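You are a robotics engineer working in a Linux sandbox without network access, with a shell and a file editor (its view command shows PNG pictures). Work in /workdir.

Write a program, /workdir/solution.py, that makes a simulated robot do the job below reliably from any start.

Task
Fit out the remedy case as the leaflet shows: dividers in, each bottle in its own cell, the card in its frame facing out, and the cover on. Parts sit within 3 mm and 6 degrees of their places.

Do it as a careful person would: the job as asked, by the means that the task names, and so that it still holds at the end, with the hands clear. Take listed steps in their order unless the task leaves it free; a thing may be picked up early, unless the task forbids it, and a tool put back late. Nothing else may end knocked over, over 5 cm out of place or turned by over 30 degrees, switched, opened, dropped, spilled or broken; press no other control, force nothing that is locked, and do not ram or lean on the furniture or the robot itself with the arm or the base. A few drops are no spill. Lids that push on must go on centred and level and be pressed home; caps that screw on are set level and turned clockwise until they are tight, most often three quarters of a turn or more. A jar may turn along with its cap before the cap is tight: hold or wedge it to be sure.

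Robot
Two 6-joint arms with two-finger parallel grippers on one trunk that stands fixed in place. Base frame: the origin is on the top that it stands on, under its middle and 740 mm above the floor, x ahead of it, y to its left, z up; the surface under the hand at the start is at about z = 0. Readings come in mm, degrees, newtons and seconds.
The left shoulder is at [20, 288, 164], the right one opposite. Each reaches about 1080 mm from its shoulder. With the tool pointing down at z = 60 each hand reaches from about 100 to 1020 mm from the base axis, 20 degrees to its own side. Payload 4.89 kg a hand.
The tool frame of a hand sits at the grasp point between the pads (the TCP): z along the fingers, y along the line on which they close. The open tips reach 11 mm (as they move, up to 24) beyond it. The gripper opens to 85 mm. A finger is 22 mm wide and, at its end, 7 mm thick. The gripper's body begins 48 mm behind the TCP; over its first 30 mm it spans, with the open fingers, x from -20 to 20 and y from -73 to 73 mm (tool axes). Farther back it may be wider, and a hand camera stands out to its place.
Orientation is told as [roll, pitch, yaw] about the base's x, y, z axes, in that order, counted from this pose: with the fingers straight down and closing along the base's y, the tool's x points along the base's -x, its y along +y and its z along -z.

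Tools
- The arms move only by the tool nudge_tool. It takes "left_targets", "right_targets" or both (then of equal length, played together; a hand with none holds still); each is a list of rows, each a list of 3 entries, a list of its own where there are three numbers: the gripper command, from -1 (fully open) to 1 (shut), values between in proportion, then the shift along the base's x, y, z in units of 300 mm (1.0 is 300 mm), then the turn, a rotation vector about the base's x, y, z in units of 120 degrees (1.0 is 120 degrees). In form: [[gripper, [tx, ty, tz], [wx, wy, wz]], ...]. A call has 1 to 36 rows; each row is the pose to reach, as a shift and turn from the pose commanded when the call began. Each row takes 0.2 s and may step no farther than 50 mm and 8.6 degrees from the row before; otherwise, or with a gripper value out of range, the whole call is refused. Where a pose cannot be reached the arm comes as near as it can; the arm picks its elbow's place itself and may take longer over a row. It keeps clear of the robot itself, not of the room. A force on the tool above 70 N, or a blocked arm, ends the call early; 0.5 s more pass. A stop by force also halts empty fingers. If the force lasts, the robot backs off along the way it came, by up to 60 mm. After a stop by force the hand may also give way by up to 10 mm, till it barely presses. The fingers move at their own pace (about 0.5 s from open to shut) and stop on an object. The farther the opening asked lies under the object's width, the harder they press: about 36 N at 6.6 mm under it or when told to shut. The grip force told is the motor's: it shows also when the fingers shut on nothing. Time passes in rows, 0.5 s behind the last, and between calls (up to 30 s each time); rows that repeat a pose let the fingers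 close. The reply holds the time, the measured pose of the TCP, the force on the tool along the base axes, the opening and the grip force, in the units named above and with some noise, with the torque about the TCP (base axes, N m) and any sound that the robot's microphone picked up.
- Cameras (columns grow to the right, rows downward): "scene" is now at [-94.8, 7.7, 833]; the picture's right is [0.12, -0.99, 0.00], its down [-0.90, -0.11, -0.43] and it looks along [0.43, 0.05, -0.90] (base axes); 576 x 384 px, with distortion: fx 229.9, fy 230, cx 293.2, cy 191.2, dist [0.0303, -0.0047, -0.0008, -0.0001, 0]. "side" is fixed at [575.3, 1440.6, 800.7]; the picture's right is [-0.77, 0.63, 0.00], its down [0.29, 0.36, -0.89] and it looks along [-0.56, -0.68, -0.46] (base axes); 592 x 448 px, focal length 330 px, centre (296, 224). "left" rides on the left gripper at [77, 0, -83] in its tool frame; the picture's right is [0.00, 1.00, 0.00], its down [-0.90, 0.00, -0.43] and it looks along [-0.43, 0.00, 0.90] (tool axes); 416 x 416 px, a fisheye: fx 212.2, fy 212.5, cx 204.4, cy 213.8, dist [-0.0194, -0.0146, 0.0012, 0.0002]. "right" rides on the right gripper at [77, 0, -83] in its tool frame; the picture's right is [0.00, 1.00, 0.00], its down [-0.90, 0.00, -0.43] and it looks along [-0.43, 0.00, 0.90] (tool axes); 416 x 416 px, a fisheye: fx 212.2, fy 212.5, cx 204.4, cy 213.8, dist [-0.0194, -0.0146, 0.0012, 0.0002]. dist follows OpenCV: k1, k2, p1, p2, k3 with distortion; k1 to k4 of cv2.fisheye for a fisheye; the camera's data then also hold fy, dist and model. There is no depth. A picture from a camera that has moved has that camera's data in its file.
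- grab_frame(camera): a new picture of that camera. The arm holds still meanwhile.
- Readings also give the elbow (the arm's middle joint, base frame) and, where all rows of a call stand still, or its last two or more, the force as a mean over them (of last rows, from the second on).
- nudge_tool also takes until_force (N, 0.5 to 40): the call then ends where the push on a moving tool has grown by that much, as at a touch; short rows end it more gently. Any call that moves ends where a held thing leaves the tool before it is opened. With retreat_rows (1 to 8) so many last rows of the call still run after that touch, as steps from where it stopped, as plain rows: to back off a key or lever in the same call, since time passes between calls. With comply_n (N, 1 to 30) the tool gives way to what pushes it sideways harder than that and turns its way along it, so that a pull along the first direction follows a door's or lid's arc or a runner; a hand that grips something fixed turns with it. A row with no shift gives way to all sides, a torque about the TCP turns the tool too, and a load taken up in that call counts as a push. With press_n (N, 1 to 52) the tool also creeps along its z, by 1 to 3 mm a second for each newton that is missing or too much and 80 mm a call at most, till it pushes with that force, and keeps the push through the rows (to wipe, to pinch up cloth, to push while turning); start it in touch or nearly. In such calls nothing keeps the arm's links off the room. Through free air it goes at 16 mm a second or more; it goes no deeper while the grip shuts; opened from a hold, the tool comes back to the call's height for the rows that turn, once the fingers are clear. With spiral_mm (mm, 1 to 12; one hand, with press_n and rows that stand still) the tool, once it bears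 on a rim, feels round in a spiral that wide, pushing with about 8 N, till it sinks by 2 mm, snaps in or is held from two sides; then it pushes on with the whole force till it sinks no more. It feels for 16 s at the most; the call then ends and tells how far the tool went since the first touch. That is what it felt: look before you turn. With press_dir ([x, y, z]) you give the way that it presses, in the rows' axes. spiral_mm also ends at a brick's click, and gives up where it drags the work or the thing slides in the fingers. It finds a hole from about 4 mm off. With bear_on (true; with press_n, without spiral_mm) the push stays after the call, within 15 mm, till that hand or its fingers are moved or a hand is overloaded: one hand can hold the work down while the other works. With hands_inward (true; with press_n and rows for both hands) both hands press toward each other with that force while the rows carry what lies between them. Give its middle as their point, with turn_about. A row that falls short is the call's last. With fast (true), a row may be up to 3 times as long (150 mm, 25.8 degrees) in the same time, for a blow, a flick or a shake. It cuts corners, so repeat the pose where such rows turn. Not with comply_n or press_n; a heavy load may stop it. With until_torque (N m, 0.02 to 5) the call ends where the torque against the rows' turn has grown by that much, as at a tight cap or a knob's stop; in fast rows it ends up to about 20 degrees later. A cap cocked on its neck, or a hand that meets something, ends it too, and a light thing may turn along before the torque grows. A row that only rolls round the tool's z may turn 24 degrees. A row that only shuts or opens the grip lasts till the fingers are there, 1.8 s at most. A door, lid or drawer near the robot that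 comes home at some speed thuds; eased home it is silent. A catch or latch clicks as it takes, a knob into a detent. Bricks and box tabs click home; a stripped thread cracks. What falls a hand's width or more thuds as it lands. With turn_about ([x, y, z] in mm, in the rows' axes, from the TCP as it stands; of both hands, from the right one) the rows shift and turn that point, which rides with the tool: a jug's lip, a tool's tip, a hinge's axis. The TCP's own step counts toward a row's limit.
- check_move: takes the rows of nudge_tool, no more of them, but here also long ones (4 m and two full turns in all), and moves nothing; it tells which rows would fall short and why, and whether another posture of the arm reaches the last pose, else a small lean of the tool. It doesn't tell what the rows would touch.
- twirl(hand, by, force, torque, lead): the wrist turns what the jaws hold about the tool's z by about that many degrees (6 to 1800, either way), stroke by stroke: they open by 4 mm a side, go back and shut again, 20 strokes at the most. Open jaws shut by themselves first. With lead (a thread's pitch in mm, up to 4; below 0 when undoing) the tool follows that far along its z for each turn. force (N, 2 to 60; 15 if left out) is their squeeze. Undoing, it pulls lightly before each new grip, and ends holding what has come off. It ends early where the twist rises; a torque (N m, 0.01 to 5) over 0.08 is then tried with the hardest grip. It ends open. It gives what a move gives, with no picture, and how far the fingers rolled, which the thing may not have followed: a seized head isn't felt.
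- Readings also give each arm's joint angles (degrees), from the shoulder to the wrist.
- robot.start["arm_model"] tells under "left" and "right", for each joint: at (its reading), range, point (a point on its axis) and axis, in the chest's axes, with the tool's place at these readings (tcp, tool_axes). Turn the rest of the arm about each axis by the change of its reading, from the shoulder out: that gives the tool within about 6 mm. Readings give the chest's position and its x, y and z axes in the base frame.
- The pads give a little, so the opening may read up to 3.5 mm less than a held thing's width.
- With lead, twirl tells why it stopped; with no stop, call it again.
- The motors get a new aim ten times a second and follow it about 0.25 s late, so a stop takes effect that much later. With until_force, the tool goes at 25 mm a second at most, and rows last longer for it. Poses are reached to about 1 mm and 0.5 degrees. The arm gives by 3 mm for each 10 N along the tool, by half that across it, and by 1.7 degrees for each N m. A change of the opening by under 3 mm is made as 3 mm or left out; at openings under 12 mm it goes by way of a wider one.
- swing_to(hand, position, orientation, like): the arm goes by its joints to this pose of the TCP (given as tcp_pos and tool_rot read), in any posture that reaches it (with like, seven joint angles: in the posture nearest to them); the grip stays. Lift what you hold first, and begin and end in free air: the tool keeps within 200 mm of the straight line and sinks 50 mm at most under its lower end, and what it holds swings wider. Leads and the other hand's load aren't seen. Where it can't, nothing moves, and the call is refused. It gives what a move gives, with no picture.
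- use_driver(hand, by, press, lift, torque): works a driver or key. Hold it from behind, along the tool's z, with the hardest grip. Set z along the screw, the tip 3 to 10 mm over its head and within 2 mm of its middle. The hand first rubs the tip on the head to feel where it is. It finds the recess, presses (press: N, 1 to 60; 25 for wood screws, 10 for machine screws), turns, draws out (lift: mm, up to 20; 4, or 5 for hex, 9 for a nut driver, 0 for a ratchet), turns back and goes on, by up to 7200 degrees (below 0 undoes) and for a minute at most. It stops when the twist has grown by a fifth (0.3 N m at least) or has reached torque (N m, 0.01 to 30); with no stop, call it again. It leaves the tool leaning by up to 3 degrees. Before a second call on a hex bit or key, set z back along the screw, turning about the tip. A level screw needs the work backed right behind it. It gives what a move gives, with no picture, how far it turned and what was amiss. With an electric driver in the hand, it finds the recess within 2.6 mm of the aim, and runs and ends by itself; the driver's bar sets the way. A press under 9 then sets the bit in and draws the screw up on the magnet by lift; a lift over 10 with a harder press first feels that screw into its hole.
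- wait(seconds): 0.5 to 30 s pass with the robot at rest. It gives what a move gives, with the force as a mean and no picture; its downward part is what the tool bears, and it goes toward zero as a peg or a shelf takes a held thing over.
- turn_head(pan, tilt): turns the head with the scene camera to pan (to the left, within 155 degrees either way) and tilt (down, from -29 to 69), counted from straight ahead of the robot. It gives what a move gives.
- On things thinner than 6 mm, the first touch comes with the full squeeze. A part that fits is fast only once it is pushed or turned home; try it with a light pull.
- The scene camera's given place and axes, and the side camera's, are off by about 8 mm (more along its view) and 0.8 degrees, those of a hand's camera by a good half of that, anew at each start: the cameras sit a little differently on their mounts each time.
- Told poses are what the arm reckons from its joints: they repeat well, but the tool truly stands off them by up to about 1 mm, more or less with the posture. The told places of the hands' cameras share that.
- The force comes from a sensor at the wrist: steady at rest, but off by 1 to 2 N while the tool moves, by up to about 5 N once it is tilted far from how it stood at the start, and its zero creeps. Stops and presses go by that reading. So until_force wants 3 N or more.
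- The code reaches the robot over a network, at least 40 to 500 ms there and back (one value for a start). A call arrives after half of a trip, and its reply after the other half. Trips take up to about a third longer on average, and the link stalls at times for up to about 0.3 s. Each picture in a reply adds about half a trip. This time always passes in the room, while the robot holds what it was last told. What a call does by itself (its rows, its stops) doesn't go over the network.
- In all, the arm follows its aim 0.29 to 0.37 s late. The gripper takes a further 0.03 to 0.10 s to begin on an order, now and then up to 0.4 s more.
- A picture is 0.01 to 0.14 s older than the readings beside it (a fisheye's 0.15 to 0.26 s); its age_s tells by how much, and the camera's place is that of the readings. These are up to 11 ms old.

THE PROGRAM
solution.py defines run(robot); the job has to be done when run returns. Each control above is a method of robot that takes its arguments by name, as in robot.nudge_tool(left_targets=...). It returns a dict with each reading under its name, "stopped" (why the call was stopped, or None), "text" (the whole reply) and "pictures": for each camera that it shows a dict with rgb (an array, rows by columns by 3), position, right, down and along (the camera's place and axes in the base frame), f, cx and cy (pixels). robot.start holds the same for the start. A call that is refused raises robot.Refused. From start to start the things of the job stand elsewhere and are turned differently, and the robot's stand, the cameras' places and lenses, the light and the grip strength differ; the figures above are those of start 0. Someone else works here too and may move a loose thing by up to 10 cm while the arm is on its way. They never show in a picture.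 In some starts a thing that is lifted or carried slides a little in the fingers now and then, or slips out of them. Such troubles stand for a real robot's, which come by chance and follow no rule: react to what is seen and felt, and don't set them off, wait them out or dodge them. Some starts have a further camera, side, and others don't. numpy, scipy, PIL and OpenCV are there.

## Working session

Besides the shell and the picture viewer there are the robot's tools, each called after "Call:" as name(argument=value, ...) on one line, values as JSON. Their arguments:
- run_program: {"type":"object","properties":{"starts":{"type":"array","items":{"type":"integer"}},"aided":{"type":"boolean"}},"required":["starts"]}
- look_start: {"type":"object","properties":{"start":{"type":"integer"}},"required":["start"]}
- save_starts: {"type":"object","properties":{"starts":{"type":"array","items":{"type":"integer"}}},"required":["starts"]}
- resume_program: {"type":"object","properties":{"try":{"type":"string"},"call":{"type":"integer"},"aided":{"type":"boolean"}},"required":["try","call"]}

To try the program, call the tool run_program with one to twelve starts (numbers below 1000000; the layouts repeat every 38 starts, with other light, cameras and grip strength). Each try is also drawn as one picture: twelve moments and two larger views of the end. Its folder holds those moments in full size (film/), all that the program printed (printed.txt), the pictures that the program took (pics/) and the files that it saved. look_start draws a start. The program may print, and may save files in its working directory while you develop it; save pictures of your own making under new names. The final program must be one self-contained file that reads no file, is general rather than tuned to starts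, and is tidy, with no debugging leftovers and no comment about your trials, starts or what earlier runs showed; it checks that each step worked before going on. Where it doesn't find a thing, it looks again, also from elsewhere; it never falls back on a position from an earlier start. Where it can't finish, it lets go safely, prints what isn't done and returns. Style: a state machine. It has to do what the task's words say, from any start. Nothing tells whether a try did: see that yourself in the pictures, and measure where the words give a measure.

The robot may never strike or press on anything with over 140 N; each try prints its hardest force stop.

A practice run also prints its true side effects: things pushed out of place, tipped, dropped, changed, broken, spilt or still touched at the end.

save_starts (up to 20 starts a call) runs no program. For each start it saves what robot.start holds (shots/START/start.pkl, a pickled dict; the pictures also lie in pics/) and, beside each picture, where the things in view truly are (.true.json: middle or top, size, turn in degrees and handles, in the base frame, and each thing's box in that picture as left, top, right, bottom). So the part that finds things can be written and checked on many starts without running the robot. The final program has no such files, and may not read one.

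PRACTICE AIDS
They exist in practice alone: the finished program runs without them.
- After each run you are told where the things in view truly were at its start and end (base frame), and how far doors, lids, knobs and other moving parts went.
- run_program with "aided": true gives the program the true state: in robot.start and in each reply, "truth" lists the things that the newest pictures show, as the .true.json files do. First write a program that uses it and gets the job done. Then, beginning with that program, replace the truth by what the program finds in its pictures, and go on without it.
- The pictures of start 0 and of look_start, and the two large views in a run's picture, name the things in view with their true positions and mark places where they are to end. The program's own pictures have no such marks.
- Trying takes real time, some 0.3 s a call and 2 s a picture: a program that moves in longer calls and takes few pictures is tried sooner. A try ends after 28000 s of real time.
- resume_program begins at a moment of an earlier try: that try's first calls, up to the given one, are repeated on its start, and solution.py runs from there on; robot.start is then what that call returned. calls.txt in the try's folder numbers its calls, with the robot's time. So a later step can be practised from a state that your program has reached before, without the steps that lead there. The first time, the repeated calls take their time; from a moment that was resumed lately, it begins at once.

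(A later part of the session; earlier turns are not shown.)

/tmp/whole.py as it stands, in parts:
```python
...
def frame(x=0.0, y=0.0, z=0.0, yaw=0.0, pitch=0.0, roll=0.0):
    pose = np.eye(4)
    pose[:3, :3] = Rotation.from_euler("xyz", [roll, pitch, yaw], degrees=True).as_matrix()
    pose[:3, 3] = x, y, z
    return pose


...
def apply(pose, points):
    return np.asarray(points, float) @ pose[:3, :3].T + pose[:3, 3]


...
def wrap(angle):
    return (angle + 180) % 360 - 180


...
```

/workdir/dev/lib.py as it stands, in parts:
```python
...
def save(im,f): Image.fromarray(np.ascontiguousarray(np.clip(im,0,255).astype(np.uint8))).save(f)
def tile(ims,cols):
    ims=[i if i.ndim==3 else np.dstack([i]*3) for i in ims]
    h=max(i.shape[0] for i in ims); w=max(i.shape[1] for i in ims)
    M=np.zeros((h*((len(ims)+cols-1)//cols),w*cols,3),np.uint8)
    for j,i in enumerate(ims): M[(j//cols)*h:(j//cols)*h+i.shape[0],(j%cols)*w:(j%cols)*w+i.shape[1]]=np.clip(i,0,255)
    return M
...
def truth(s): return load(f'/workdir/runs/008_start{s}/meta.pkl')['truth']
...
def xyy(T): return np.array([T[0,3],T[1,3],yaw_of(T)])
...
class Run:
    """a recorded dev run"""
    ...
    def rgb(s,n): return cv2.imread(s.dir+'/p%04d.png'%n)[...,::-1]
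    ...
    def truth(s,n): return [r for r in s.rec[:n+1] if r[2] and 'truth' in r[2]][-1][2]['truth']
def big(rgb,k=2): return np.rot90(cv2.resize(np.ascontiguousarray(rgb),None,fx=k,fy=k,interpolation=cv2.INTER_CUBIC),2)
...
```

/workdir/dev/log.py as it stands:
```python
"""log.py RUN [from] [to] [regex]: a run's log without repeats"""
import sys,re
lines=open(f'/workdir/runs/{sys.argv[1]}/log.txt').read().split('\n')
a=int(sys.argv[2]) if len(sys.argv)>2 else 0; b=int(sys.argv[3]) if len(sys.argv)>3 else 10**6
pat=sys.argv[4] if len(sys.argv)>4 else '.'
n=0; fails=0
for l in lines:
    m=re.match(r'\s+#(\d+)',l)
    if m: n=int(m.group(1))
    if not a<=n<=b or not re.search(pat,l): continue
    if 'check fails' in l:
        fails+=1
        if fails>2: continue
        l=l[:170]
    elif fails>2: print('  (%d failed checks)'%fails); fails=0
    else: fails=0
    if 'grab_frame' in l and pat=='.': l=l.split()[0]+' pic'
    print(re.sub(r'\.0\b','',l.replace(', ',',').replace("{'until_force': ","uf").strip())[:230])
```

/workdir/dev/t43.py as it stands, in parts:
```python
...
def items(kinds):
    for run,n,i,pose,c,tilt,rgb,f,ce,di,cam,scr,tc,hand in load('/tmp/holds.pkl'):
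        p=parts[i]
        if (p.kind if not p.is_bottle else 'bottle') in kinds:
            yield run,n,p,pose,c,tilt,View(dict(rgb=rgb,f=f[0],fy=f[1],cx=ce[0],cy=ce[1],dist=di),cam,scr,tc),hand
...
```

```bash
cd /workdir; cat dev/lib.py | head -120; python3 dev/log.py 036_start95 0 60 | grep -v '^fit \(fit_in\|nlarg\|see_rack\)' | cut -c1-170 | grep -v ' pic$' | grep -v '^fit see_bot' | head -90
```

```text
import glob,pickle,sys,time,json,os
import numpy as np
np.set_printoptions(precision=2,suppress=True,linewidth=200)
_src=''.join(open(f).read() for f in sorted(glob.glob('/workdir/src/[a-y]_*.py')))
open('/tmp/whole.py','w').write(_src); sys.path.insert(0,'/tmp')
from whole import *
from PIL import Image
def load(f): return pickle.load(open(f,'rb'))
def save(im,f): Image.fromarray(np.ascontiguousarray(np.clip(im,0,255).astype(np.uint8))).save(f)
def tile(ims,cols):
    ims=[i if i.ndim==3 else np.dstack([i]*3) for i in ims]
    h=max(i.shape[0] for i in ims); w=max(i.shape[1] for i in ims)
    M=np.zeros((h*((len(ims)+cols-1)//cols),w*cols,3),np.uint8)
    for j,i in enumerate(ims): M[(j//cols)*h:(j//cols)*h+i.shape[0],(j%cols)*w:(j%cols)*w+i.shape[1]]=np.clip(i,0,255)
    return M
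def campose(d):
    c=np.eye(4); u,_,vt=np.linalg.svd(np.array([d['right'],d['down'],d['along']],float).T); c[:3,:3]=u@vt; c[:3,3]=d['position']; return c
def dataview(s,n,mount=None):
    m=load(f'/workdir/runs/008_start{s}/meta.pkl'); d=load(f'/workdir/runs/008_start{s}/{n}.pkl')
    h,(p,R),o=m['reads'][n]; tool=np.eye(4); tool[:3,:3]=R@np.diag([-1.,1,-1]); tool[:3,3]=p
    bias=np.mean([np.array(load(f'/workdir/runs/008_start{s}/{k}.pkl')['position'])-r[1][0]-r[1][1]@[77,0,-82.6] for k,r in m['reads'].items() if r[0]==h],0)
    c=shifted(campose(d),-bias)
    return View(d,c if mount is None else c@mount,[(finger_screen(o),tool)],np.mean([np.median(load(f'/workdir/runs/008_start{s}/{n[0]}_s{i}.pkl')['rgb'][40:220,90:326].reshape(-1,3),0) for i in (0,1)],0))
def truth(s): return load(f'/workdir/runs/008_start{s}/meta.pkl')['truth']
def truecase(s):
    t=truth(s)[0]; return frame(*t['centre'][:2],0,t['yaw'])@frame(0,4)
def xyy(T): return np.array([T[0,3],T[1,3],yaw_of(T)])
def six(T): return np.r_[T[:3,3],Rotation.from_matrix(T[:3,:3]).as_rotvec(degrees=True)]
def overlay(v,solid,pose,k=4,size=None,pad=14):
    pts,found,n,st=match_edges(v,solid,pose,2)
    im=cv2.resize(v.rgb,None,fx=k,fy=k,interpolation=cv2.INTER_CUBIC); im=np.clip(im*(200/np.percentile(im,99)),0,255).astype(np.uint8)
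    px=v.project(apply(pose,pts))
    for p,q,s in zip(px,found,st):
        ok=s>0.03 and norm(p-q)<1
        cv2.circle(im,tuple(np.round((p+0.5)*k-0.5).astype(int)),1,(0,255,255) if ok else (255,0,255),-1)
    c=v.project(pose[None,:3,3]) if not len(px) else px
    a=np.maximum((c.min(0)-pad)*k,0).astype(int); b=((c.max(0)+pad)*k).astype(int)
    return np.rot90(im[a[1]:b[1],a[0]:b[0]],2)
STARTS=[1,3,5,14,16,20,22,23,24,35]
import whole
class Run:
    """a recorded dev run"""
    def __init__(s,name):
        s.dir=f'/workdir/runs/{name}'; s.rec,s.states=load(s.dir+'/rec.pkl')
    def state(s,n): return pickle.loads([x for x in s.states if x[0]<n][-1][2])
    def after(s,n): return pickle.loads([x for x in s.states if x[0]>=n][0][2])
    def rgb(s,n): return cv2.imread(s.dir+'/p%04d.png'%n)[...,::-1]
    def job(s,n,after=False):
        """the job as at the state in which call n was made, with the arms' readings of then"""
        class R: start=s.rec[0][2]; Refused=Exception
        job=Job(R()); st=s.after(n) if after else s.state(n)
        for p,d in zip(job.scene.parts,st['parts']): vars(p).update({k:v for k,v in d.items() if k in ('pose','fitted','tries','in_rack','origin')})
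        vars(job.scene).update(st['scene'])
        for a,d in zip(job.arms,st['arms']): vars(a).update(d)
        job.arm=job.arms[st['arm']]; job.part=job.scene.parts[st['part']] if st['part'] is not None else None
        vars(job).update(st['job'])
        last=[r for r in s.rec[:n+1] if r[2] and 'left_tcp_pos' in r[2]][-1][2]
        for a in job.arms: a.read(last); a.aim=a.pose
        return job
    def view(s,n,job=None):
        job=job or s.job(n); cam=s.rec[n][1]['camera']; arm=job.arms[cam=='right']
        if arm.table_colour is None:
            st=s.after(n)['arms'][cam=='right']; arm.table_colour,arm.mount,arm.camera_offsets=st['table_colour'],st['mount'],st['camera_offsets']
        pic=dict(s.rec[n][2]['pictures'][cam],rgb=s.rgb(n))
        class R:
            def grab_frame(self,camera): return {'pictures':{cam:pic}}
        arm.robot=R(); return arm.look()
    def truth(s,n): return [r for r in s.rec[:n+1] if r[2] and 'truth' in r[2]][-1][2]['truth']
def big(rgb,k=2): return np.rot90(cv2.resize(np.ascontiguousarray(rgb),None,fx=k,fy=k,interpolation=cv2.INTER_CUBIC),2)
def joined(first,second,n):
    """a resumed run with the calls of the run that it came from"""
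    a,b=Run(first),Run(second); b.rec=a.rec[:n+1]+b.rec[1:]; return b
SURVEY
#2 3s r rows 11  pos [449.8,-286.2,599.6] rot [0,-0.1,-0.1] F [0,-0.2,-0.3] T [0.04,0,0] w 85.3
#4 6s l rows 10  pos [330,329.8,329.6] rot [-0.1,10,0.1] F [0.4,-0.7,0.8] T [0.1,0.06,0.01] w 85.3
#7 8s l rows 7  pos [470,329.9,299.8] rot [-0.2,0.1,0.1] F [-0.2,-0.2,-0.1] T [0.03,-0.02,0.01] w 85.3
#10 11s l rows 9  pos [470.4,110,300.5] rot [-0.1,0.1,0.1] F [0.2,0.5,0.4] T [-0.07,0.05,0] w 85.3
#13 13s l rows 7  pos [329.8,110,330.3] rot [0.1,9.8,0] F [0.5,0.3,0.4] T [-0.02,0.07,0.03] w 85.3
#16 17s l rows 12  pos [450.2,285.6,599.8] rot [-0.1,0.1,0] F [-0.1,-0.2,-0.3] T [0.03,0.01,-0.01] w 85.3
#18 20s r rows 11  pos [329.7,-280,330.4] rot [-0.1,10,-0.1] F [0.1,0.3,0.4] T [-0.02,0,0.02] w 85.3
#21 22s r rows 7  pos [470.1,-280.5,299.8] rot [0.1,0.2,-0.1] F [-0.6,-0.2,0.1] T [0,-0.09,0] w 85.3
#24 25s r rows 9  pos [469.8,-80,300] rot [0.1,0.1,-0.1] F [-0.2,-0.8,0.5] T [0.13,-0.05,0.02] w 85.3
#27 27s r rows 7  pos [330.1,-80.3,329.6] rot [0,9.9,-0.1] F [0.5,-0.3,-0.2] T [0.06,0.07,0.02] w 85.3
fit survey q 0.45 n 3419 at [275.1,100.1,0,0,0,90.6] moved [0.5,2.7,0,0,0,0.6]
fit survey q 0.25 n 2886 at [306.9,311.1,0,0,0,18.9] moved [0.4,4.1,0,0,0,0.9]
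fit survey q 0.27 n 3380 at [297.7,121.7,0,0,0,0.2] moved [-0.1,-0.3,0,0,0,0.2]
#30 38s r rows 10  pos [316.5,57,154.6] rot [-0.1,0,-45.9] F [0.1,-0.6,0.7] T [0.1,0.01,0.02] w 85.3
#33 42s r rows 17  pos [311,148.2,230.1] rot [-0.1,0.1,53.8] F [-0.2,-0.6,0.3] T [0.09,-0.04,0.03] w 85.3
#36 46s r rows 17  pos [221.6,126.4,155.2] rot [0.1,0,153.6] F [0.6,-0.2,0.3] T [0.04,0.08,0.02] w 85.3
fit calibrate q 0.90 n 1766 at [280.6,95.4,0,0,0,91.1] moved [-4.7,-5.4,0,0,0,0.4]
fit calibrate q 0.90 n 1766 at [280.6,95.4,0,0,0,91.1] moved [0,0,0,0,0,0]
fit calibrate q 0.96 n 1773 at [280.6,95.4,0,0,0,-88.9] moved [0,0,0,0,0,0]
#39 54s r rows 24  pos [449.7,-286.2,600.3] rot [-0.2,0,0] F [0.1,0.3,-0.1] T [-0.06,0.02,0.01] w 85.3
#41 60s l rows 22  pos [237.5,53.5,154.9] rot [0.1,-0.2,-136.1] F [-0.5,0.1,1] T [-0.01,-0.05,0] w 85.3
#44 64s l rows 17  pos [329,60,230.1] rot [-0.1,-0.2,-35.8] F [0,-0.2,0.1] T [0.01,0.02,0] w 85.3
#47 69s l rows 17  pos [306.5,149.1,155] rot [0.1,0.3,64.1] F [-0.8,0.1,0.9] T [-0.01,-0.1,0.02] w 85.3
fit calibrate q 0.95 n 1776 at [279.9,96,0,0,0,-89.7] moved [-0.5,-0.7,0,0,0,-0.8]
fit calibrate q 0.95 n 1776 at [279.9,96,0,0,0,-89.7] moved [0,-0,0,0,0,0]
fit calibrate q 0.90 n 1771 at [279.9,96,0,0,0,90.3] moved [0,0,0,0,0,-0]
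fit find_cover q 0.53 n 2400 at [482.8,90.3,0,0,0,83.1] moved [-0.6,-1,0,0,0,-3.9]
fit find_cover q 0.53 n 2403 at [482.8,90.3,0,0,0,83.1] moved [-0.5,-1.1,0,0,0,2.1]
fit find_cover q 0.53 n 2398 at [482.8,90.3,0,0,0,83.1] moved [-0.5,-1,0,0,0,-0.9]
cpu 64.3
CHOOSE
APPROACH long divider 1
#50 102s l rows 10  pos [375.9,387,160.4] rot [0,31,108.7] F [0.7,-0.5,0.9] T [0.09,0.09,-0.04] w 85.3
#51 103s l rows 3  pos [375.9,387,160.3] rot [0,31,108.7] F [0.7,-0.8,0.7] T [0.11,0.08,-0.03] w 20.4
GRASP long divider 1
#53 106s l rows 5  pos [377.4,388.1,72.3] rot [0.1,31.1,108.7] F [1.2,-0.4,1.3] T [0.14,0.16,-0.07] w 20.4
#54 108s l rows 7 uf6} pos [377.4,388.2,43.1] rot [0,31,108.7] F [1,-0.2,1.7] T [0.13,0.15,-0.06] w 20.4
#55 109s l rows 3  pos [377.4,388.2,43.1] rot [0,31,108.7] F [1.2,-0.7,1] T [0.15,0.16,-0.06] w 4
held long divider [4.3,-0.2,-22] tilt 0
fit see_hold q 0.79 n 88 at [380.6,380.2,6,0,0,-71.9] moved [-0.1,0.4,0,0,0,-0.6]
CARRY long divider 1
#57 112s l rows 10  pos [376.6,387.9,167.1] rot [0,31,108.7] F [1,-0.4,0.3] T [0.08,0.13,-0.07] w 4
#59 115s l rows 10  pos [300.8,119,166.8] rot [0,30.8,90.7] F [1,0.2,0.6] T [0.03,0.13,-0.05] w 4
held long divider [3.8,-0.1,-22] tilt 0
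fit see_case q 0.90 n 366 at [281.6,96.4,0,0,0,-89.7] moved [-0.4,1.7,0,0,0,0]
INSERT long divider 1
```

```bash
cd /workdir; cat src/f_scene.py; cat src/e_arm.py
```

```text
# ---------------------------------------------------------------- what stands where

ROBOT_BODY = [(Lathe([(48, 0, 110)]), frame()), (Solid([(-100, 76, -24, 24, 100, 120)]), frame()),
              (Lathe([(26, 0, 760)]), frame(-5, 0, 100, pitch=-7)),
              (Lathe([(80, 0, 240)]), frame(60, 420)), (Lathe([(80, 0, 240)]), frame(60, -420))]


def level(pose, z):
    return frame(*pose[:2, 3], z, yaw_of(pose))


def covers(pose, place, half_x, half_y):
    """Whether a place lies over the rectangle round a pose."""
    return pose is not None and (abs(apply(inv(pose), place)[:2]) < (half_x, half_y)).all()


def aligned(pose, reference):
    """The pose, or the same after a half turn, whichever is turned more like the reference."""
    return pose if abs(wrap(yaw_of(pose) - yaw_of(reference))) < 90 else pose @ frame(yaw=180)


def fit_in_slot(views, part, pose):
    """Fits a flat part that stands in a slot, in which it may lean a little."""
    freedom = (3, 3, 0, 5, 0, 1.5)
    fit = fit_model(views, part.looks, pose, freedom, (4, 2))
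    if fit.quality > 0.8:
        return fit
    return best_fit(views, part.looks, [pose @ frame(roll=lean) for lean in (0, -8, 8)], freedom)


def rate_rack(views, rack, racked):
    """How well every one of the parts shows in a rack at this pose."""
    qualities = []
    for part in racked:
        others = [(other.body, rack @ other.in_rack) for other in racked if other is not part]
        fit = fit_in_slot([view.behind(others) for view in views], part, rack @ part.in_rack)
        qualities.append(max(fit.quality, 0.15) if fit.count >= 15 else 0.5)
    return gmean(qualities)


class Scene:
    """The poses of all things as last seen; None for those whose place isn't known."""

    def __init__(self):
        self.parts = make_parts()
        self.bottles = [part for part in self.parts if part.is_bottle]
        self.card, self.cover = self.parts[-2:]
        self.case = self.rack = self.leaflet = None

    def placed_parts(self, but=None):
        return [(part.body, part.pose) for part in self.parts if part is not but and part.pose is not None]

    def obstacles(self, but=None):
        things = [(CASE_BODY, self.case), (RACK_BODY, self.rack), (LEAFLET_BODY, self.leaflet)]
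        return ROBOT_BODY + [(body, pose) for body, pose in things if pose is not None] + self.placed_parts(but)

    def screened(self, view, hidden):
        """The view, knowing of the things that may stand in front of the hidden parts."""
        things = [(part.body, part.pose) for part in self.parts if part.pose is not None and part not in hidden]
        if self.case is not None and all(part.is_bottle for part in hidden) and hidden:
            things.append((CASE_BLOCK, self.case))
        near = [(body, pose) for body, pose in things + ROBOT_BODY[:3] if norm(pose[:2, 3] - view.origin[:2]) < 330]
        return view.behind(near + [(LEAFLET_BODY, self.leaflet)])

    def is_free(self, place):
        """Whether a loose part could stand there on the table."""
        behind_leaflet = None if self.leaflet is None else frame(*self.leaflet[:3, 3]) @ frame(200)
        return (on_work_area(place) and norm(place[:2]) > 55 and not covers(self.case, place, 104, 82)
                and not covers(behind_leaflet, place, 205, LEAFLET_WIDTH / 2))

    def move_case(self, pose):
        if self.case is not None:
            for part in self.parts:
                if part.fitted:
                    part.pose = pose @ inv(self.case) @ part.pose
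        self.case = pose

    def fit_case(self, views, guesses=None, **options):
        """Fits the case to the pictures; without guesses it is looked for all over them."""
        dividers = [part for part in self.parts if part.fitted and part.kind == "divider"]
        model = Solid(case_boxes() + [box for part in dividers for box in moved_boxes(part.boxes, part.home)])
        views = [self.screened(view, dividers) for view in views]
        if guesses is None:
            guesses = [guess if self.case is None else aligned(guess, self.case) for guess in guess_case(views)]
        return best_fit(views, [model], guesses, **options)

    def see_case(self, views):
        """Measures the case, and looks for it if it isn't where it was."""
        fits = [] if self.case is None else [self.fit_case(views, [self.case], searches=(5, 2, 2))]
        if not fits or fits[0].quality < 0.6:
            fits += [self.fit_case(views, [fit.pose]) for fit in fits] + [self.fit_case(views)]
        fit = max(fits, key=lambda fit: fit.merit)
        if fit.merit > 0.42:
            self.move_case(fit.pose)
        return fit.merit > 0.42

    def see_rack(self, views):
        """Measures the rack by the parts that stand in it, and looks for it if it has been moved."""
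        racked = [part for part in self.parts if part.in_rack is not None]
        model = Solid(RACK_BOXES + [box for part in racked for box in moved_boxes(part.boxes, part.in_rack)])
        views = [self.screened(view, racked) for view in views]
        rating, rack = 0.0, None
        if self.rack is not None:
            rack = fit_model(views, [model], self.rack).pose
            rating = rate_rack(views, rack, racked) + 0.05
        if rating < 0.88:
            bars = [(part.body.low.min(), part.body.high[:, 0].max(), *[part.in_rack[1, 3]] * 2) for part in racked]
            guesses = [guess for guess in guess_by_bars(views, bars, RACK_Z + DIVIDER_HEIGHT, 6)
                       if self.is_free(guess[:3, 3])]
            if self.rack is not None:
                guesses = [guess for guess in guesses if gap_between(guess, self.rack) < 160
                           and abs(wrap(yaw_of(guess) - yaw_of(self.rack))) < 60]
            fits = heapq.nlargest(3, (fit_model(views, [model], guess) for guess in guesses), key=lambda fit: fit.merit)
            rating, rack = max([(rating, rack)] + [(rate_rack(views, fit.pose, racked), fit.pose) for fit in fits],
                               key=lambda entry: entry[0])
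        if rating > 0.35:
            self.rack = rack
            for part in racked:
                part.pose = rack @ part.in_rack
        return rating > 0.35

    def see_cover(self, views):
        cover = self.cover
        views = [self.screened(view, [cover]) for view in views]
        fits = [find_cover(views, cover, 0, self.is_free)]
        if cover.origin is not None:
            fits.append(find_cover(views, cover, LINER_Z - 3, lambda place: covers(self.case, place, 80, 60)))
        fit = max(fits, key=lambda fit: fit.merit)
        cover.pose = None if fit.quality < 0.3 else fit.pose if cover.pose is None else aligned(fit.pose, cover.pose)
        return cover.pose is not None

    def is_vacant(self, place, part=None):
        """Whether a bottle could stand there, with all other things where they are known to be."""
        others = [other.pose[:2, 3] for other in self.bottles if other.pose is not None and other is not part]
        return (self.is_free(place) and not covers(self.cover.pose, place, 100, 78)
                and all(norm(place[:2] - other) > 28 for other in others))

    def doubt(self, part):
        """Forgets where a bottle on the table is, so that it is looked for afresh."""
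        if part.is_bottle and self.is_free(part.pose[:3, 3]):
            part.pose = None

    def see_bottles(self, views, rests):
        """Looks over the table for the bottles whose places aren't known."""
        views = [self.screened(view, []) for view in views]
        for colour in COLOURS:
            missing = [part for part in self.bottles if part.colour == colour and part.pose is None]
            if missing:
                found = spot_bottles(views, colour, [part.kind for part in missing], self.is_vacant, rests)
                for part in missing:
                    part.pose = found.get(part.kind)

    def see_fallen(self, views, part):
        """Looks for a bottle that has fallen onto the case or into one of its cells."""
        views = [self.screened(view, [part]) for view in views]
        found = spot_bottles(views, part.colour, [part.kind], lambda place: covers(self.case, place, 140, 120), AT_CASE)
        part.pose = settle_bottle(views, part.body, found[part.kind]) if found else None

    def follow_bottles(self, view, centre):
        """Keeps up with the loose bottles round a pose, should one of them have been moved."""
        for part in self.bottles:
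            if part.fitted or part.pose is None or gap_between(part.pose, centre) > 160:
                continue
            if match_bottle(self.screened(view, [part]), part.body, part.pose, 4)[0] < 0.3:
                def allowed(place):
                    return norm(place[:2] - part.pose[:2, 3]) < 130 and self.is_vacant(place, part)

                rests = (STANDING, LYING) if is_lying(part.pose) else (STANDING,)
                part.pose = spot_bottles([view], part.colour, [part.kind], allowed, rests, 7).get(part.kind, part.pose)

    def see_bottle(self, view, part):
        """Measures a bottle from close by, making sure of its kind."""
        view = self.screened(view, [part])
        matches = {kind: slide_bottle(view, Lathe(PROFILES[kind], part.colour), part.pose) for kind in PROFILES}
        kind = max(matches, key=lambda name: matches[name][0])
        agreement, pose = matches[kind]
        is_seen = agreement > (0.3 if part.tries < 4 else 0.15)
        if kind != part.kind or not is_seen:
            part.pose = None
        if is_seen:
            owner = next(other for other in self.bottles if other.kind == kind and other.colour == part.colour)
            if not owner.fitted:
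                freedom = (0, 3, 3, 3, 0, 0) if is_lying(pose) else (5, 5, 0, 0, 0, 0)
                owner.pose = fit_model([view], owner.looks, pose, freedom, (3, 2)).pose
        return part.pose is not None

    def see_part(self, views, part):
        """Measures a part before it is taken; the first view is from right above it."""
        self.follow_bottles(views[0], part.pose)
        if part.is_bottle:
            return self.see_bottle(views[0], part)
        if part is self.cover:
            return self.see_cover(views)
        if part.in_rack is not None and not self.see_rack(views):
            return False
        views = [self.screened(view, [part]) for view in views]
        if part.may_lean:
            guesses = [part.pose @ frame(along, roll=lean) for along in (0, -10, 10) for lean in (0, -25, 25)]
            fit = best_fit(views, part.looks, guesses, (3, 2, 2, 8, 0, 1.5))
        else:
            fit = fit_in_slot(views, part, part.pose)
        part.pose = level(fit.pose, part.pose[2, 3])
        return fit.quality > 0.4

    def offset_in_case(self, views, part):
        """How far a bottle or divider is from its place in the case; infinity if it isn't seen there."""
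        views = [self.screened(view, [part]) for view in views]
        pose = home = self.case @ part.home
        if part.is_bottle:
            matches = [slide_bottle(view, part.body, home, (5, 2)) for view in views]
            agreement, pose = max(matches, key=lambda match: match[0])
        fit = fit_model(views, part.looks, pose, (3, 3, 0, 0, 0, 0), (3, 2))
        if (agreement if part.is_bottle else fit.quality) < 0.4:
            part.pose = None
            return np.inf
        part.pose = fit.pose
        return gap_between(home, fit.pose)


# ---------------------------------------------------------------- the arms

WRIST_OFFSET, LEAST_REACH, MOST_REACH, MOST_TWIST = 134.0, 226.0, 860.0, 166.0
ROW_SHIFT, ROW_TURN, CALL_ROWS = 45.0, 8.0, 36
SWING_X = 490.0
# The shoulder swings round the arm's base low enough to catch a bottle; x points from the base to it.
SHOULDER_BODY = Solid([(108, 166, -48, 48, 80, 95), (96, 171, -58, 58, 95, 230), (96, 186, -42, 42, 95, 230)])
SHOULDER_MIDDLE = (140, 0, 164)
# A carried part gives the base and the shoulder a wider berth.
BASE_SPACE, SHOULDER_SPACE = Lathe([(104, 85, 160), (104, 160, 240)]), Solid([(0, 220, -80, 80, 80, 400)])
# The links between the hand and the forearm; they dip when the hand slants. y points to the forearm.
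WRIST_BODY = Solid([(-165, 42, -42, 42, -42, 42), (-142, -58, -42, 195, -42, 42)])


def subdivide(poses, shift, turn=ROW_TURN):
    """The poses after the first, with more in between so that no step is longer than given."""
    steps = []
    for start, end in zip(poses, poses[1:]):
        count = int(np.ceil(max(gap_between(start, end) / shift, norm(turn_between(start, end)) / turn, 0.1)))
        steps += [blend(start, end, (index + 1) / count) for index in range(count)]
    return steps


def thinned(poses, count=12):
    """No more than so many of the poses, with the last among them."""
    return poses[::-1][::len(poses) // count + 1][::-1]


class Arm:
    def __init__(self, robot, name):
        self.robot, self.name, self.side = robot, name, 1 if name == "left" else -1
        shoulder = robot.start["arm_model"][name]["point"][0]
        self.base = (robot.start["chest position"] + np.array(shoulder) @ robot.start["chest axes"])[:2]
        self.read(robot.start)
        self.aim = self.pose          # the pose that it was last told to take
        self.opening = FULLY_OPEN     # the opening that it was last told to take
        self.meets_other_arm = False  # whether that ruled out the move that was last checked
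        self.mount, self.camera_offsets, self.table_colour = np.eye(4), [], None

    def read(self, reply):
        roll, pitch, yaw = reply[f"{self.name}_tool_rot"]
        self.pose = frame(*reply[f"{self.name}_tcp_pos"], yaw, pitch, roll)
        self.force = np.array(reply.get(f"{self.name}_mean force", reply[f"{self.name}_contact_force"]))
        self.width = reply[f"{self.name}_grip_width"]

    def posture(self, pose):
        """The wrist's distance from the arm's base, the arm's heading and the last joint's twist."""
        wrist = apply(pose, [0, 0, WRIST_HEIGHT])[:2] - self.base
        radius = norm(wrist)
        heading = np.degrees(np.arctan2(wrist[1], wrist[0]) + self.side * np.arcsin(min(WRIST_OFFSET / radius, 1)))
        return radius, heading, wrap(yaw_of(pose) - heading)

    def reaches(self, pose, slack=0):
        radius, _, twist = self.posture(pose)
        return LEAST_REACH - slack < radius < MOST_REACH + slack and abs(twist) < MOST_TWIST + slack - tilt_of(pose) / 3

    def shoulder(self, pose):
        return frame(*self.base, 0, self.posture(pose)[1] - self.side * 90)

    def wrist(self, pose):
        across = apply(frame(yaw=self.posture(pose)[1]), [0, 1, 0])
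        outward = unit(np.cross(across, pose[:3, 2]))
        wrist = frame(*apply(pose, [0, 0, WRIST_HEIGHT]))
        wrist[:3, :3] = np.c_[outward, self.side * across, self.side * np.cross(outward, across)]
        return wrist

    def parked(self, heading):
        """A pose with the hand high up and the arm swung outward by the heading."""
        return frame(*self.base, 600, self.side * heading) @ frame(390, -self.side * WRIST_OFFSET)

    def arc(self, start, end, bulge):
        """A way round the arm's base that keeps the last joint in its range.

        It bulges along x, but keeps away from the wall behind the table.
        """
        def coordinates(pose):
            x, y = pose[:2, 3] - self.base
            roll, pitch, _ = Rotation.from_matrix(pose[:3, :3]).as_euler("xyz", degrees=True)
            return np.array([np.hypot(x, y), np.arctan2(y, x), pose[2, 3], sum(self.posture(pose)[1:]), pitch, roll])

        first, last = coordinates(start), coordinates(end)
        count = int(max(gap_between(start, end) / 40, abs(last[3] - first[3]) / 7.5)) + 1
        poses, most_x = [], max(start[0, 3], end[0, 3], SWING_X)
        for share in np.arange(1, count) / count:
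            radius, bearing, *rest = first + share * (last - first)
            x, y = self.base + radius * np.array([np.cos(bearing), np.sin(bearing)])
            poses.append(frame(min(x + bulge * np.sin(np.pi * share), most_x), y, *rest))
        return poses + [end]

    def turns_to(self, poses):
        """The turns from the aim to these poses, counting on beyond a half turn."""
        turns = [np.zeros(3)]
        for pose in poses:
            turn = turn_between(self.aim, pose)
            turns.append(min(turn, turn - 360 * unit(turn), key=lambda option: norm(option - turns[-1])))
        return np.array(turns[1:])

    def targets(self, poses):
        grip = 1 - 2 * self.opening / FULLY_OPEN
        return {f"{self.name}_targets": [[grip, ((pose[:3, 3] - self.aim[:3, 3]) / 300).tolist(), (turn / 120).tolist()]
                                         for pose, turn in zip(poses, self.turns_to(poses))]}

    def can_follow(self, poses):
        """Asks the robot whether it can take these poses in turn without meeting itself."""
        try:
            reply = self.robot.check_move(**self.targets(poses))
        except self.robot.Refused:
            return False
        self.meets_other_arm = "other arm" in reply["text"]
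        return f"{self.name} hand would fall short" not in reply

    def follow(self, poses, step=ROW_SHIFT, settle=1, **options):
        """Leads the hand through the poses. False if it was refused or stopped, or fell short."""
        rows = subdivide([self.aim, *poses], step) + [poses[-1]] * settle
        while rows:
            too_long = norm(np.diff(self.turns_to(rows[:CALL_ROWS]), axis=0), axis=1) > ROW_TURN + 0.5
            count = np.argmax(np.r_[too_long, True]) + 1
            batch, rows = rows[:count], rows[count:]
            try:
                reply = self.robot.nudge_tool(**self.targets(batch), **options)
            except self.robot.Refused:
                return False
            self.read(reply)
            miss = max(gap_between(self.pose, batch[-1]), 2 * norm(turn_between(self.pose, batch[-1])))
            if reply["stopped"] or miss > 5:
                self.aim = self.pose
                return False
            self.aim = batch[-1]
        if not options:
            self.aim = blend(self.aim, self.pose, 0.3 if miss < 1.2 else 1.0)
        return True

    def set_opening(self, opening):
        self.opening = float(np.clip(opening, 0, FULLY_OPEN))
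        self.read(self.robot.nudge_tool(**self.targets([self.aim] * 3)))

    def snap(self):
        """A picture, with the camera's pose as told and the fingers that stand in it."""
        reply = self.robot.grab_frame(camera=self.name)
        picture = reply["pictures"][self.name]
        camera = frame(*picture["position"])
        axes = np.array([picture[axis] for axis in ("right", "down", "along")])
        camera[:3, :3] = Rotation.from_matrix(axes.T).as_matrix()
        self.camera_offsets.append(camera[:3, 3] - apply(self.pose, CAMERA_PLACE))
        return picture, shifted(camera, -np.mean(self.camera_offsets, 0)), [(finger_screen(self.width), self.pose)]

    def view(self, shot):
        picture, camera, screens = shot
        return View(picture, camera @ self.mount, screens, self.table_colour)

    def look(self):
        return self.view(self.snap())
```

```bash
cd /workdir/dev; cat > t80.py <<'EOF'
from lib import *
r=Run('036_start95')
for n in (101,118,120,121,130,132,133,190,192,193,217,219,220,229,231,232,293,295,296,308,310,311,323,325,326,328,332):
    t=r.truth(n)
    c=[x for x in t if 'case' in x['name']]
    if not c: print(n,'no case'); continue
    c=c[0]; C=frame(*c['centre'][:2],0,c['yaw'])@frame(0,4)
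    s=f"{n} case {np.round(xyy(C),1)} "
    for x in t:
        if 'divider' in x['name']:
            p=apply(inv(C),x['centre'])
            if abs(p[0])<100 and abs(p[1])<80: s+=f" | {x['name'][:5]} {np.round(p,1)} y{wrap(x['yaw']-c['yaw']):.1f} t{x.get('tilt')}"
    print(s)
print(r.truth(120)[1])
save(tile([big(r.rgb(n)) for n in (101,118,130,217)],2),'/workdir/v/s95.png')
EOF
python3 t80.py
```

```text
101 case [281.   99.1 -89. ]  | long  [ -0.3 -22.   40. ] y-180.0 t10 | long  [ 0.4 21.  24. ] y0.0 t0
118 case [281.   99.1 -89. ]  | long  [ -0.3 -22.   40. ] y-180.0 t10 | long  [ 0.4 21.  24. ] y0.0 t0 | short [ 1. -2. 72.] y89.0 t0
120 case [281.   99.1 -89. ]  | long  [ -0.3 -22.   40. ] y-180.0 t11 | long  [ 0.4 21.  24. ] y0.0 t0 | short [ 1.1 -0.  60. ] y90.0 t3
121 case [282.   98.1 -89. ]  | long  [ -0.3 -21.   40. ] y-180.0 t11 | long  [-0.5 22.  24. ] y0.0 t0 | short [ 0.1  1.  56. ] y90.0 t1
130 case [282.   98.1 -89. ]  | long  [ -0.3 -22.   40. ] y-180.0 t11 | long  [-0.5 22.  24. ] y0.0 t0 | short [ 1.1  1.  70. ] y90.0 t0
132 case [282.   98.1 -89. ]  | long  [ -1.3 -22.   40. ] y-180.0 t11 | long  [-0.5 22.  24. ] y0.0 t0 | short [ 0.1  2.  59. ] y90.0 t1
133 case [281.   98.1 -89. ]  | long  [ -1.3 -22.   40. ] y-180.0 t11 | long  [-0.5 22.  24. ] y0.0 t0 | short [ 0.1  1.  58. ] y90.0 t3
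190 case [281.   98.1 -89. ]  | long  [ -1.3 -22.   40. ] y-180.0 t10 | long  [-0.5 22.  24. ] y0.0 t0 | short [-0.9 -1.  70. ] y90.0 t0
192 case [282.   99.1 -89. ]  | long  [ -1.3 -22.   40. ] y-180.0 t11 | long  [ 0.5 22.  24. ] y0.0 t0 | short [ 1.1  2.  59. ] y90.0 t3
193 case [276.   98.1 -89. ]  | long  [ -2.3 -23.   40. ] y-180.0 t11 | long  [ 0.5 22.  24. ] y0.0 t0 | short [ 0.1 -0.  53. ] y90.0 t6
217 case [275.  98. -90.]  | long  [ -1. -22.  40.] y-180.0 t11 | long  [ 0. 21. 24.] y0.0 t0 | short [45. -1. 71.] y90.0 t0 | short [ 0.  0. 42.] y90.0 t7
219 case [275.  98. -90.]  | long  [ -1. -22.  40.] y-180.0 t11 | long  [ 0. 21. 24.] y0.0 t0 | short [44.  0. 58.] y91.0 t2 | short [ 0.  0. 42.] y90.0 t7
220 case [276.   97.1 -89. ]  | long  [ -1.3 -22.   40. ] y179.0 t11 | long  [ 0.4 21.  24. ] y0.0 t0 | short [44.1  1.2 54. ] y89.0 t1 | short [ 0.1 -0.  42. ] y90.0 t7
229 case [276.   97.1 -89. ]  | long  [ -2.3 -22.   40. ] y179.0 t11 | long  [-0.6 21.  24. ] y0.0 t0 | short [44.1 -0.8 69. ] y90.0 t0 | short [ 0.1 -0.  42. ] y90.0 t7
231 case [276.   97.1 -89. ]  | long  [ -1.3 -22.   40. ] y179.0 t11 | long  [-0.6 21.  24. ] y0.0 t0 | short [44.1  0.2 56. ] y90.0 t3 | short [ 0.1 -0.  43. ] y90.0 t7
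232 case [274.  96. -90.]  | long  [ -1. -22.  40.] y-180.0 t11 | long  [-1. 22. 24.] y0.0 t0 | short [44.  0. 53.] y91.0 t0 | short [ 0.  1. 43.] y91.0 t7
293 case [273.  97. -90.]  | long  [ -1. -22.  40.] y-180.0 t11 | long  [ 0. 22. 24.] y0.0 t0 | short [44. -2. 71.] y-90.0 t0 | short [ 1.  0. 43.] y90.0 t7
295 case [273.  97. -90.]  | long  [ -1. -22.  40.] y-180.0 t11 | long  [ 0. 22. 24.] y0.0 t0 | short [45. -3. 57.] y-90.0 t3 | short [ 0.  0. 43.] y90.0 t7
296 case [280.   97.1 -89. ]  | long  [ -1.3 -23.   40. ] y-180.0 t11 | long  [-0.6 21.  24. ] y0.0 t0 | short [44.  -3.8 54. ] y-90.0 t2 | short [ 0.1 -0.  43. ] y91.0 t7
308 case [280.   97.1 -89. ]  | long  [ -1.3 -23.   40. ] y-180.0 t11 | long  [-0.6 21.  24. ] y0.0 t0 | short [44.1 -0.8 70. ] y-90.0 t0 | short [ 0.1 -0.  43. ] y90.0 t7
310 case [279.   98.1 -89. ]  | long  [ -1.3 -22.   40. ] y-180.0 t11 | long  [ 0.5 22.  24. ] y0.0 t0 | short [45.1  2.2 57. ] y-90.0 t3 | short [ 1.1  1.  43. ] y90.0 t7
311 case [276.   98.1 -89. ]  | long  [ -1.3 -22.   40. ] y179.0 t11 | long  [ 0.4 21.  24. ] y0.0 t0 | short [44.1 -0.8 53. ] y-90.0 t1 | short [ 1.1 -0.  43. ] y90.0 t7
323 case [274.   97.1 -89. ]  | long  [ -1.3 -22.   40. ] y179.0 t11 | long  [-0.5 22.  24. ] y0.0 t0 | short [44.  -1.8 69. ] y-90.0 t0 | short [ 0.1  1.  44. ] y90.0 t7
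325 case [274.   98.1 -89. ]  | long  [ -1.3 -22.   40. ] y179.0 t11 | long  [ 0.5 22.  24. ] y0.0 t0 | short [45.  -2.8 56. ] y-90.0 t3 | short [ 1.1  1.  43. ] y90.0 t7
326 case [278.   98.1 -89. ]  | long  [ -1.3 -22.   40. ] y-180.0 t11 | long  [ 0.5 22.  24. ] y0.0 t0 | short [44.1  1.2 51. ] y-90.0 t0 | short [ 1.1  1.  44. ] y90.0 t7
328 case [278.   98.1 -89. ]  | long  [ -1.3 -22.   40. ] y179.0 t11 | long  [ 0.5 22.  24. ] y0.0 t0 | short [44.1  0.2 36. ] y-90.0 t4 | short [ 0.1  1.  44. ] y90.0 t7
332 case [278.   97.1 -89. ]  | long  [ -1.3 -22.   40. ] y-180.0 t11 | long  [-0.6 21.  24. ] y0.0 t0 | short [44.1 -0.8 36. ] y-90.0 t4 | short [ 0.1 -0.  44. ] y90.0 t7
{'name': 'long divider', 'centre': [259.0, 99.0, 40.0], 'size': [179.0, 4.0, 32.0], 'yaw': 91.0, 'tilt': 11, 'foot_top_z': [8.0, 72.0]}
```

View /workdir/v/s95.png

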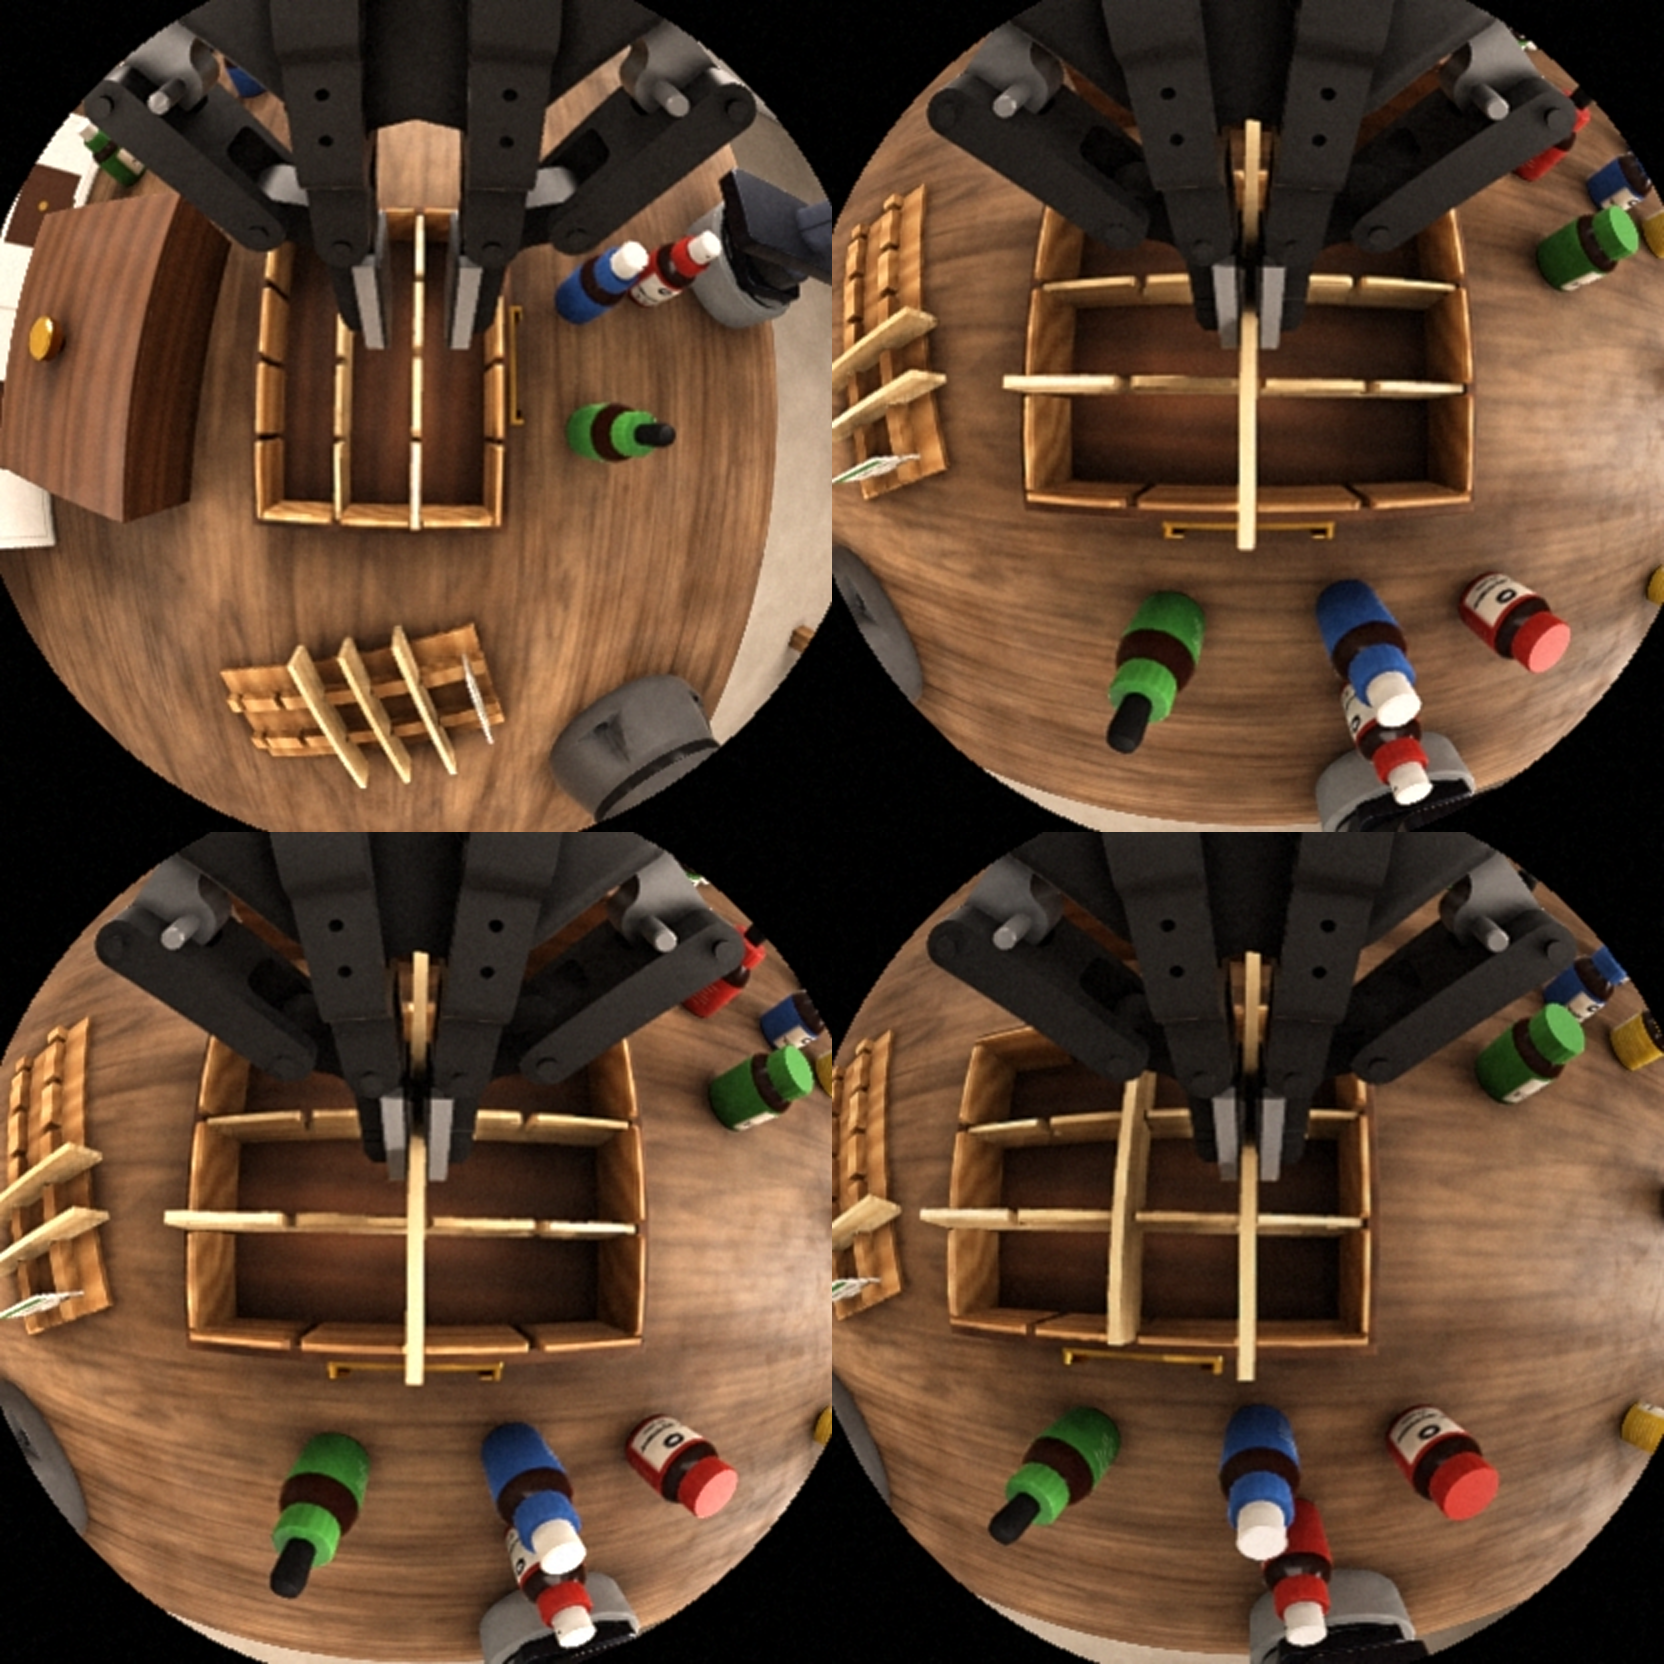

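```bash
cd /workdir/dev; cat log.py | head -60; cat > t81.py <<'EOF'
from lib import *
import re
tot=0
for d in sorted(glob.glob('/workdir/runs/0[23][0-9]_start*')):
    name=os.path.basename(d)
    if int(name[:3])<24 or not os.path.exists(d+'/rec.pkl'): continue
    r=Run(name)
    st=r.states
    for i,s in enumerate(st):
        if 'INSERT' in str(s[1]) and 'divider' in str(s[1]):
            a=s[0]; b=st[i+1][0] if i+1<len(st) else len(r.rec)-1
            calls=[(n,r.rec[n]) for n in range(a+1,b+1) if r.rec[n][0]=='nudge_tool' and r.rec[n][1].get('until_force')==14][1:]
            tot+=1
            if len(calls)>1 or (calls and calls[0][1][2]['stopped']):
                h='left' if 'left_targets' in calls[0][1][1] else 'right'
                job=r.job(b,after=True) if i+1<len(st) else None
                t=[x for x in r.truth(min(b+4,len(r.rec)-1)) if 'divider' in x['name'] and x['tilt']>1]
                if len(calls)>1: print(name,s[1],'->',st[i+1][1][:8],[(n,round(c[2][h+'_tcp_pos'][2],1),bool(c[2]['stopped']),round(c[2][h+'_contact_force'][2],1)) for n,c in calls],[(x['centre'][2],x['tilt']) for x in t])
print(tot)
EOF
python3 t81.py
```

```text
"""log.py RUN [from] [to] [regex]: a run's log without repeats"""
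import sys,re
lines=open(f'/workdir/runs/{sys.argv[1]}/log.txt').read().split('\n')
a=int(sys.argv[2]) if len(sys.argv)>2 else 0; b=int(sys.argv[3]) if len(sys.argv)>3 else 10**6
pat=sys.argv[4] if len(sys.argv)>4 else '.'
n=0; fails=0
for l in lines:
    m=re.match(r'\s+#(\d+)',l)
    if m: n=int(m.group(1))
    if not a<=n<=b or not re.search(pat,l): continue
    if 'check fails' in l:
        fails+=1
        if fails>2: continue
        l=l[:170]
    elif fails>2: print('  (%d failed checks)'%fails); fails=0
    else: fails=0
    if 'grab_frame' in l and pat=='.': l=l.split()[0]+' pic'
    print(re.sub(r'\.0\b','',l.replace(', ',',').replace("{'until_force': ","uf").strip())[:230])
0
```

```bash
cd /workdir/dev; python3 - <<'EOF'
from lib import *
r=Run('036_start95')
print([(s[0],s[1]) for s in r.states[:12]])
print(r.rec[95][0], {k:(v if 'targets' not in k else len(v)) for k,v in r.rec[95][1].items()})
EOF
```

```text
[(0, 'survey'), (48, 'choose'), (48, 'approach'), (52, 'grasp'), (56, 'carry'), (60, 'insert'), (70, 'release'), (72, 'check'), (73, 'choose'), (73, 'approach'), (77, 'grasp'), (81, 'carry')]
nudge_tool {'left_targets': 26, 'until_force': 14}
```

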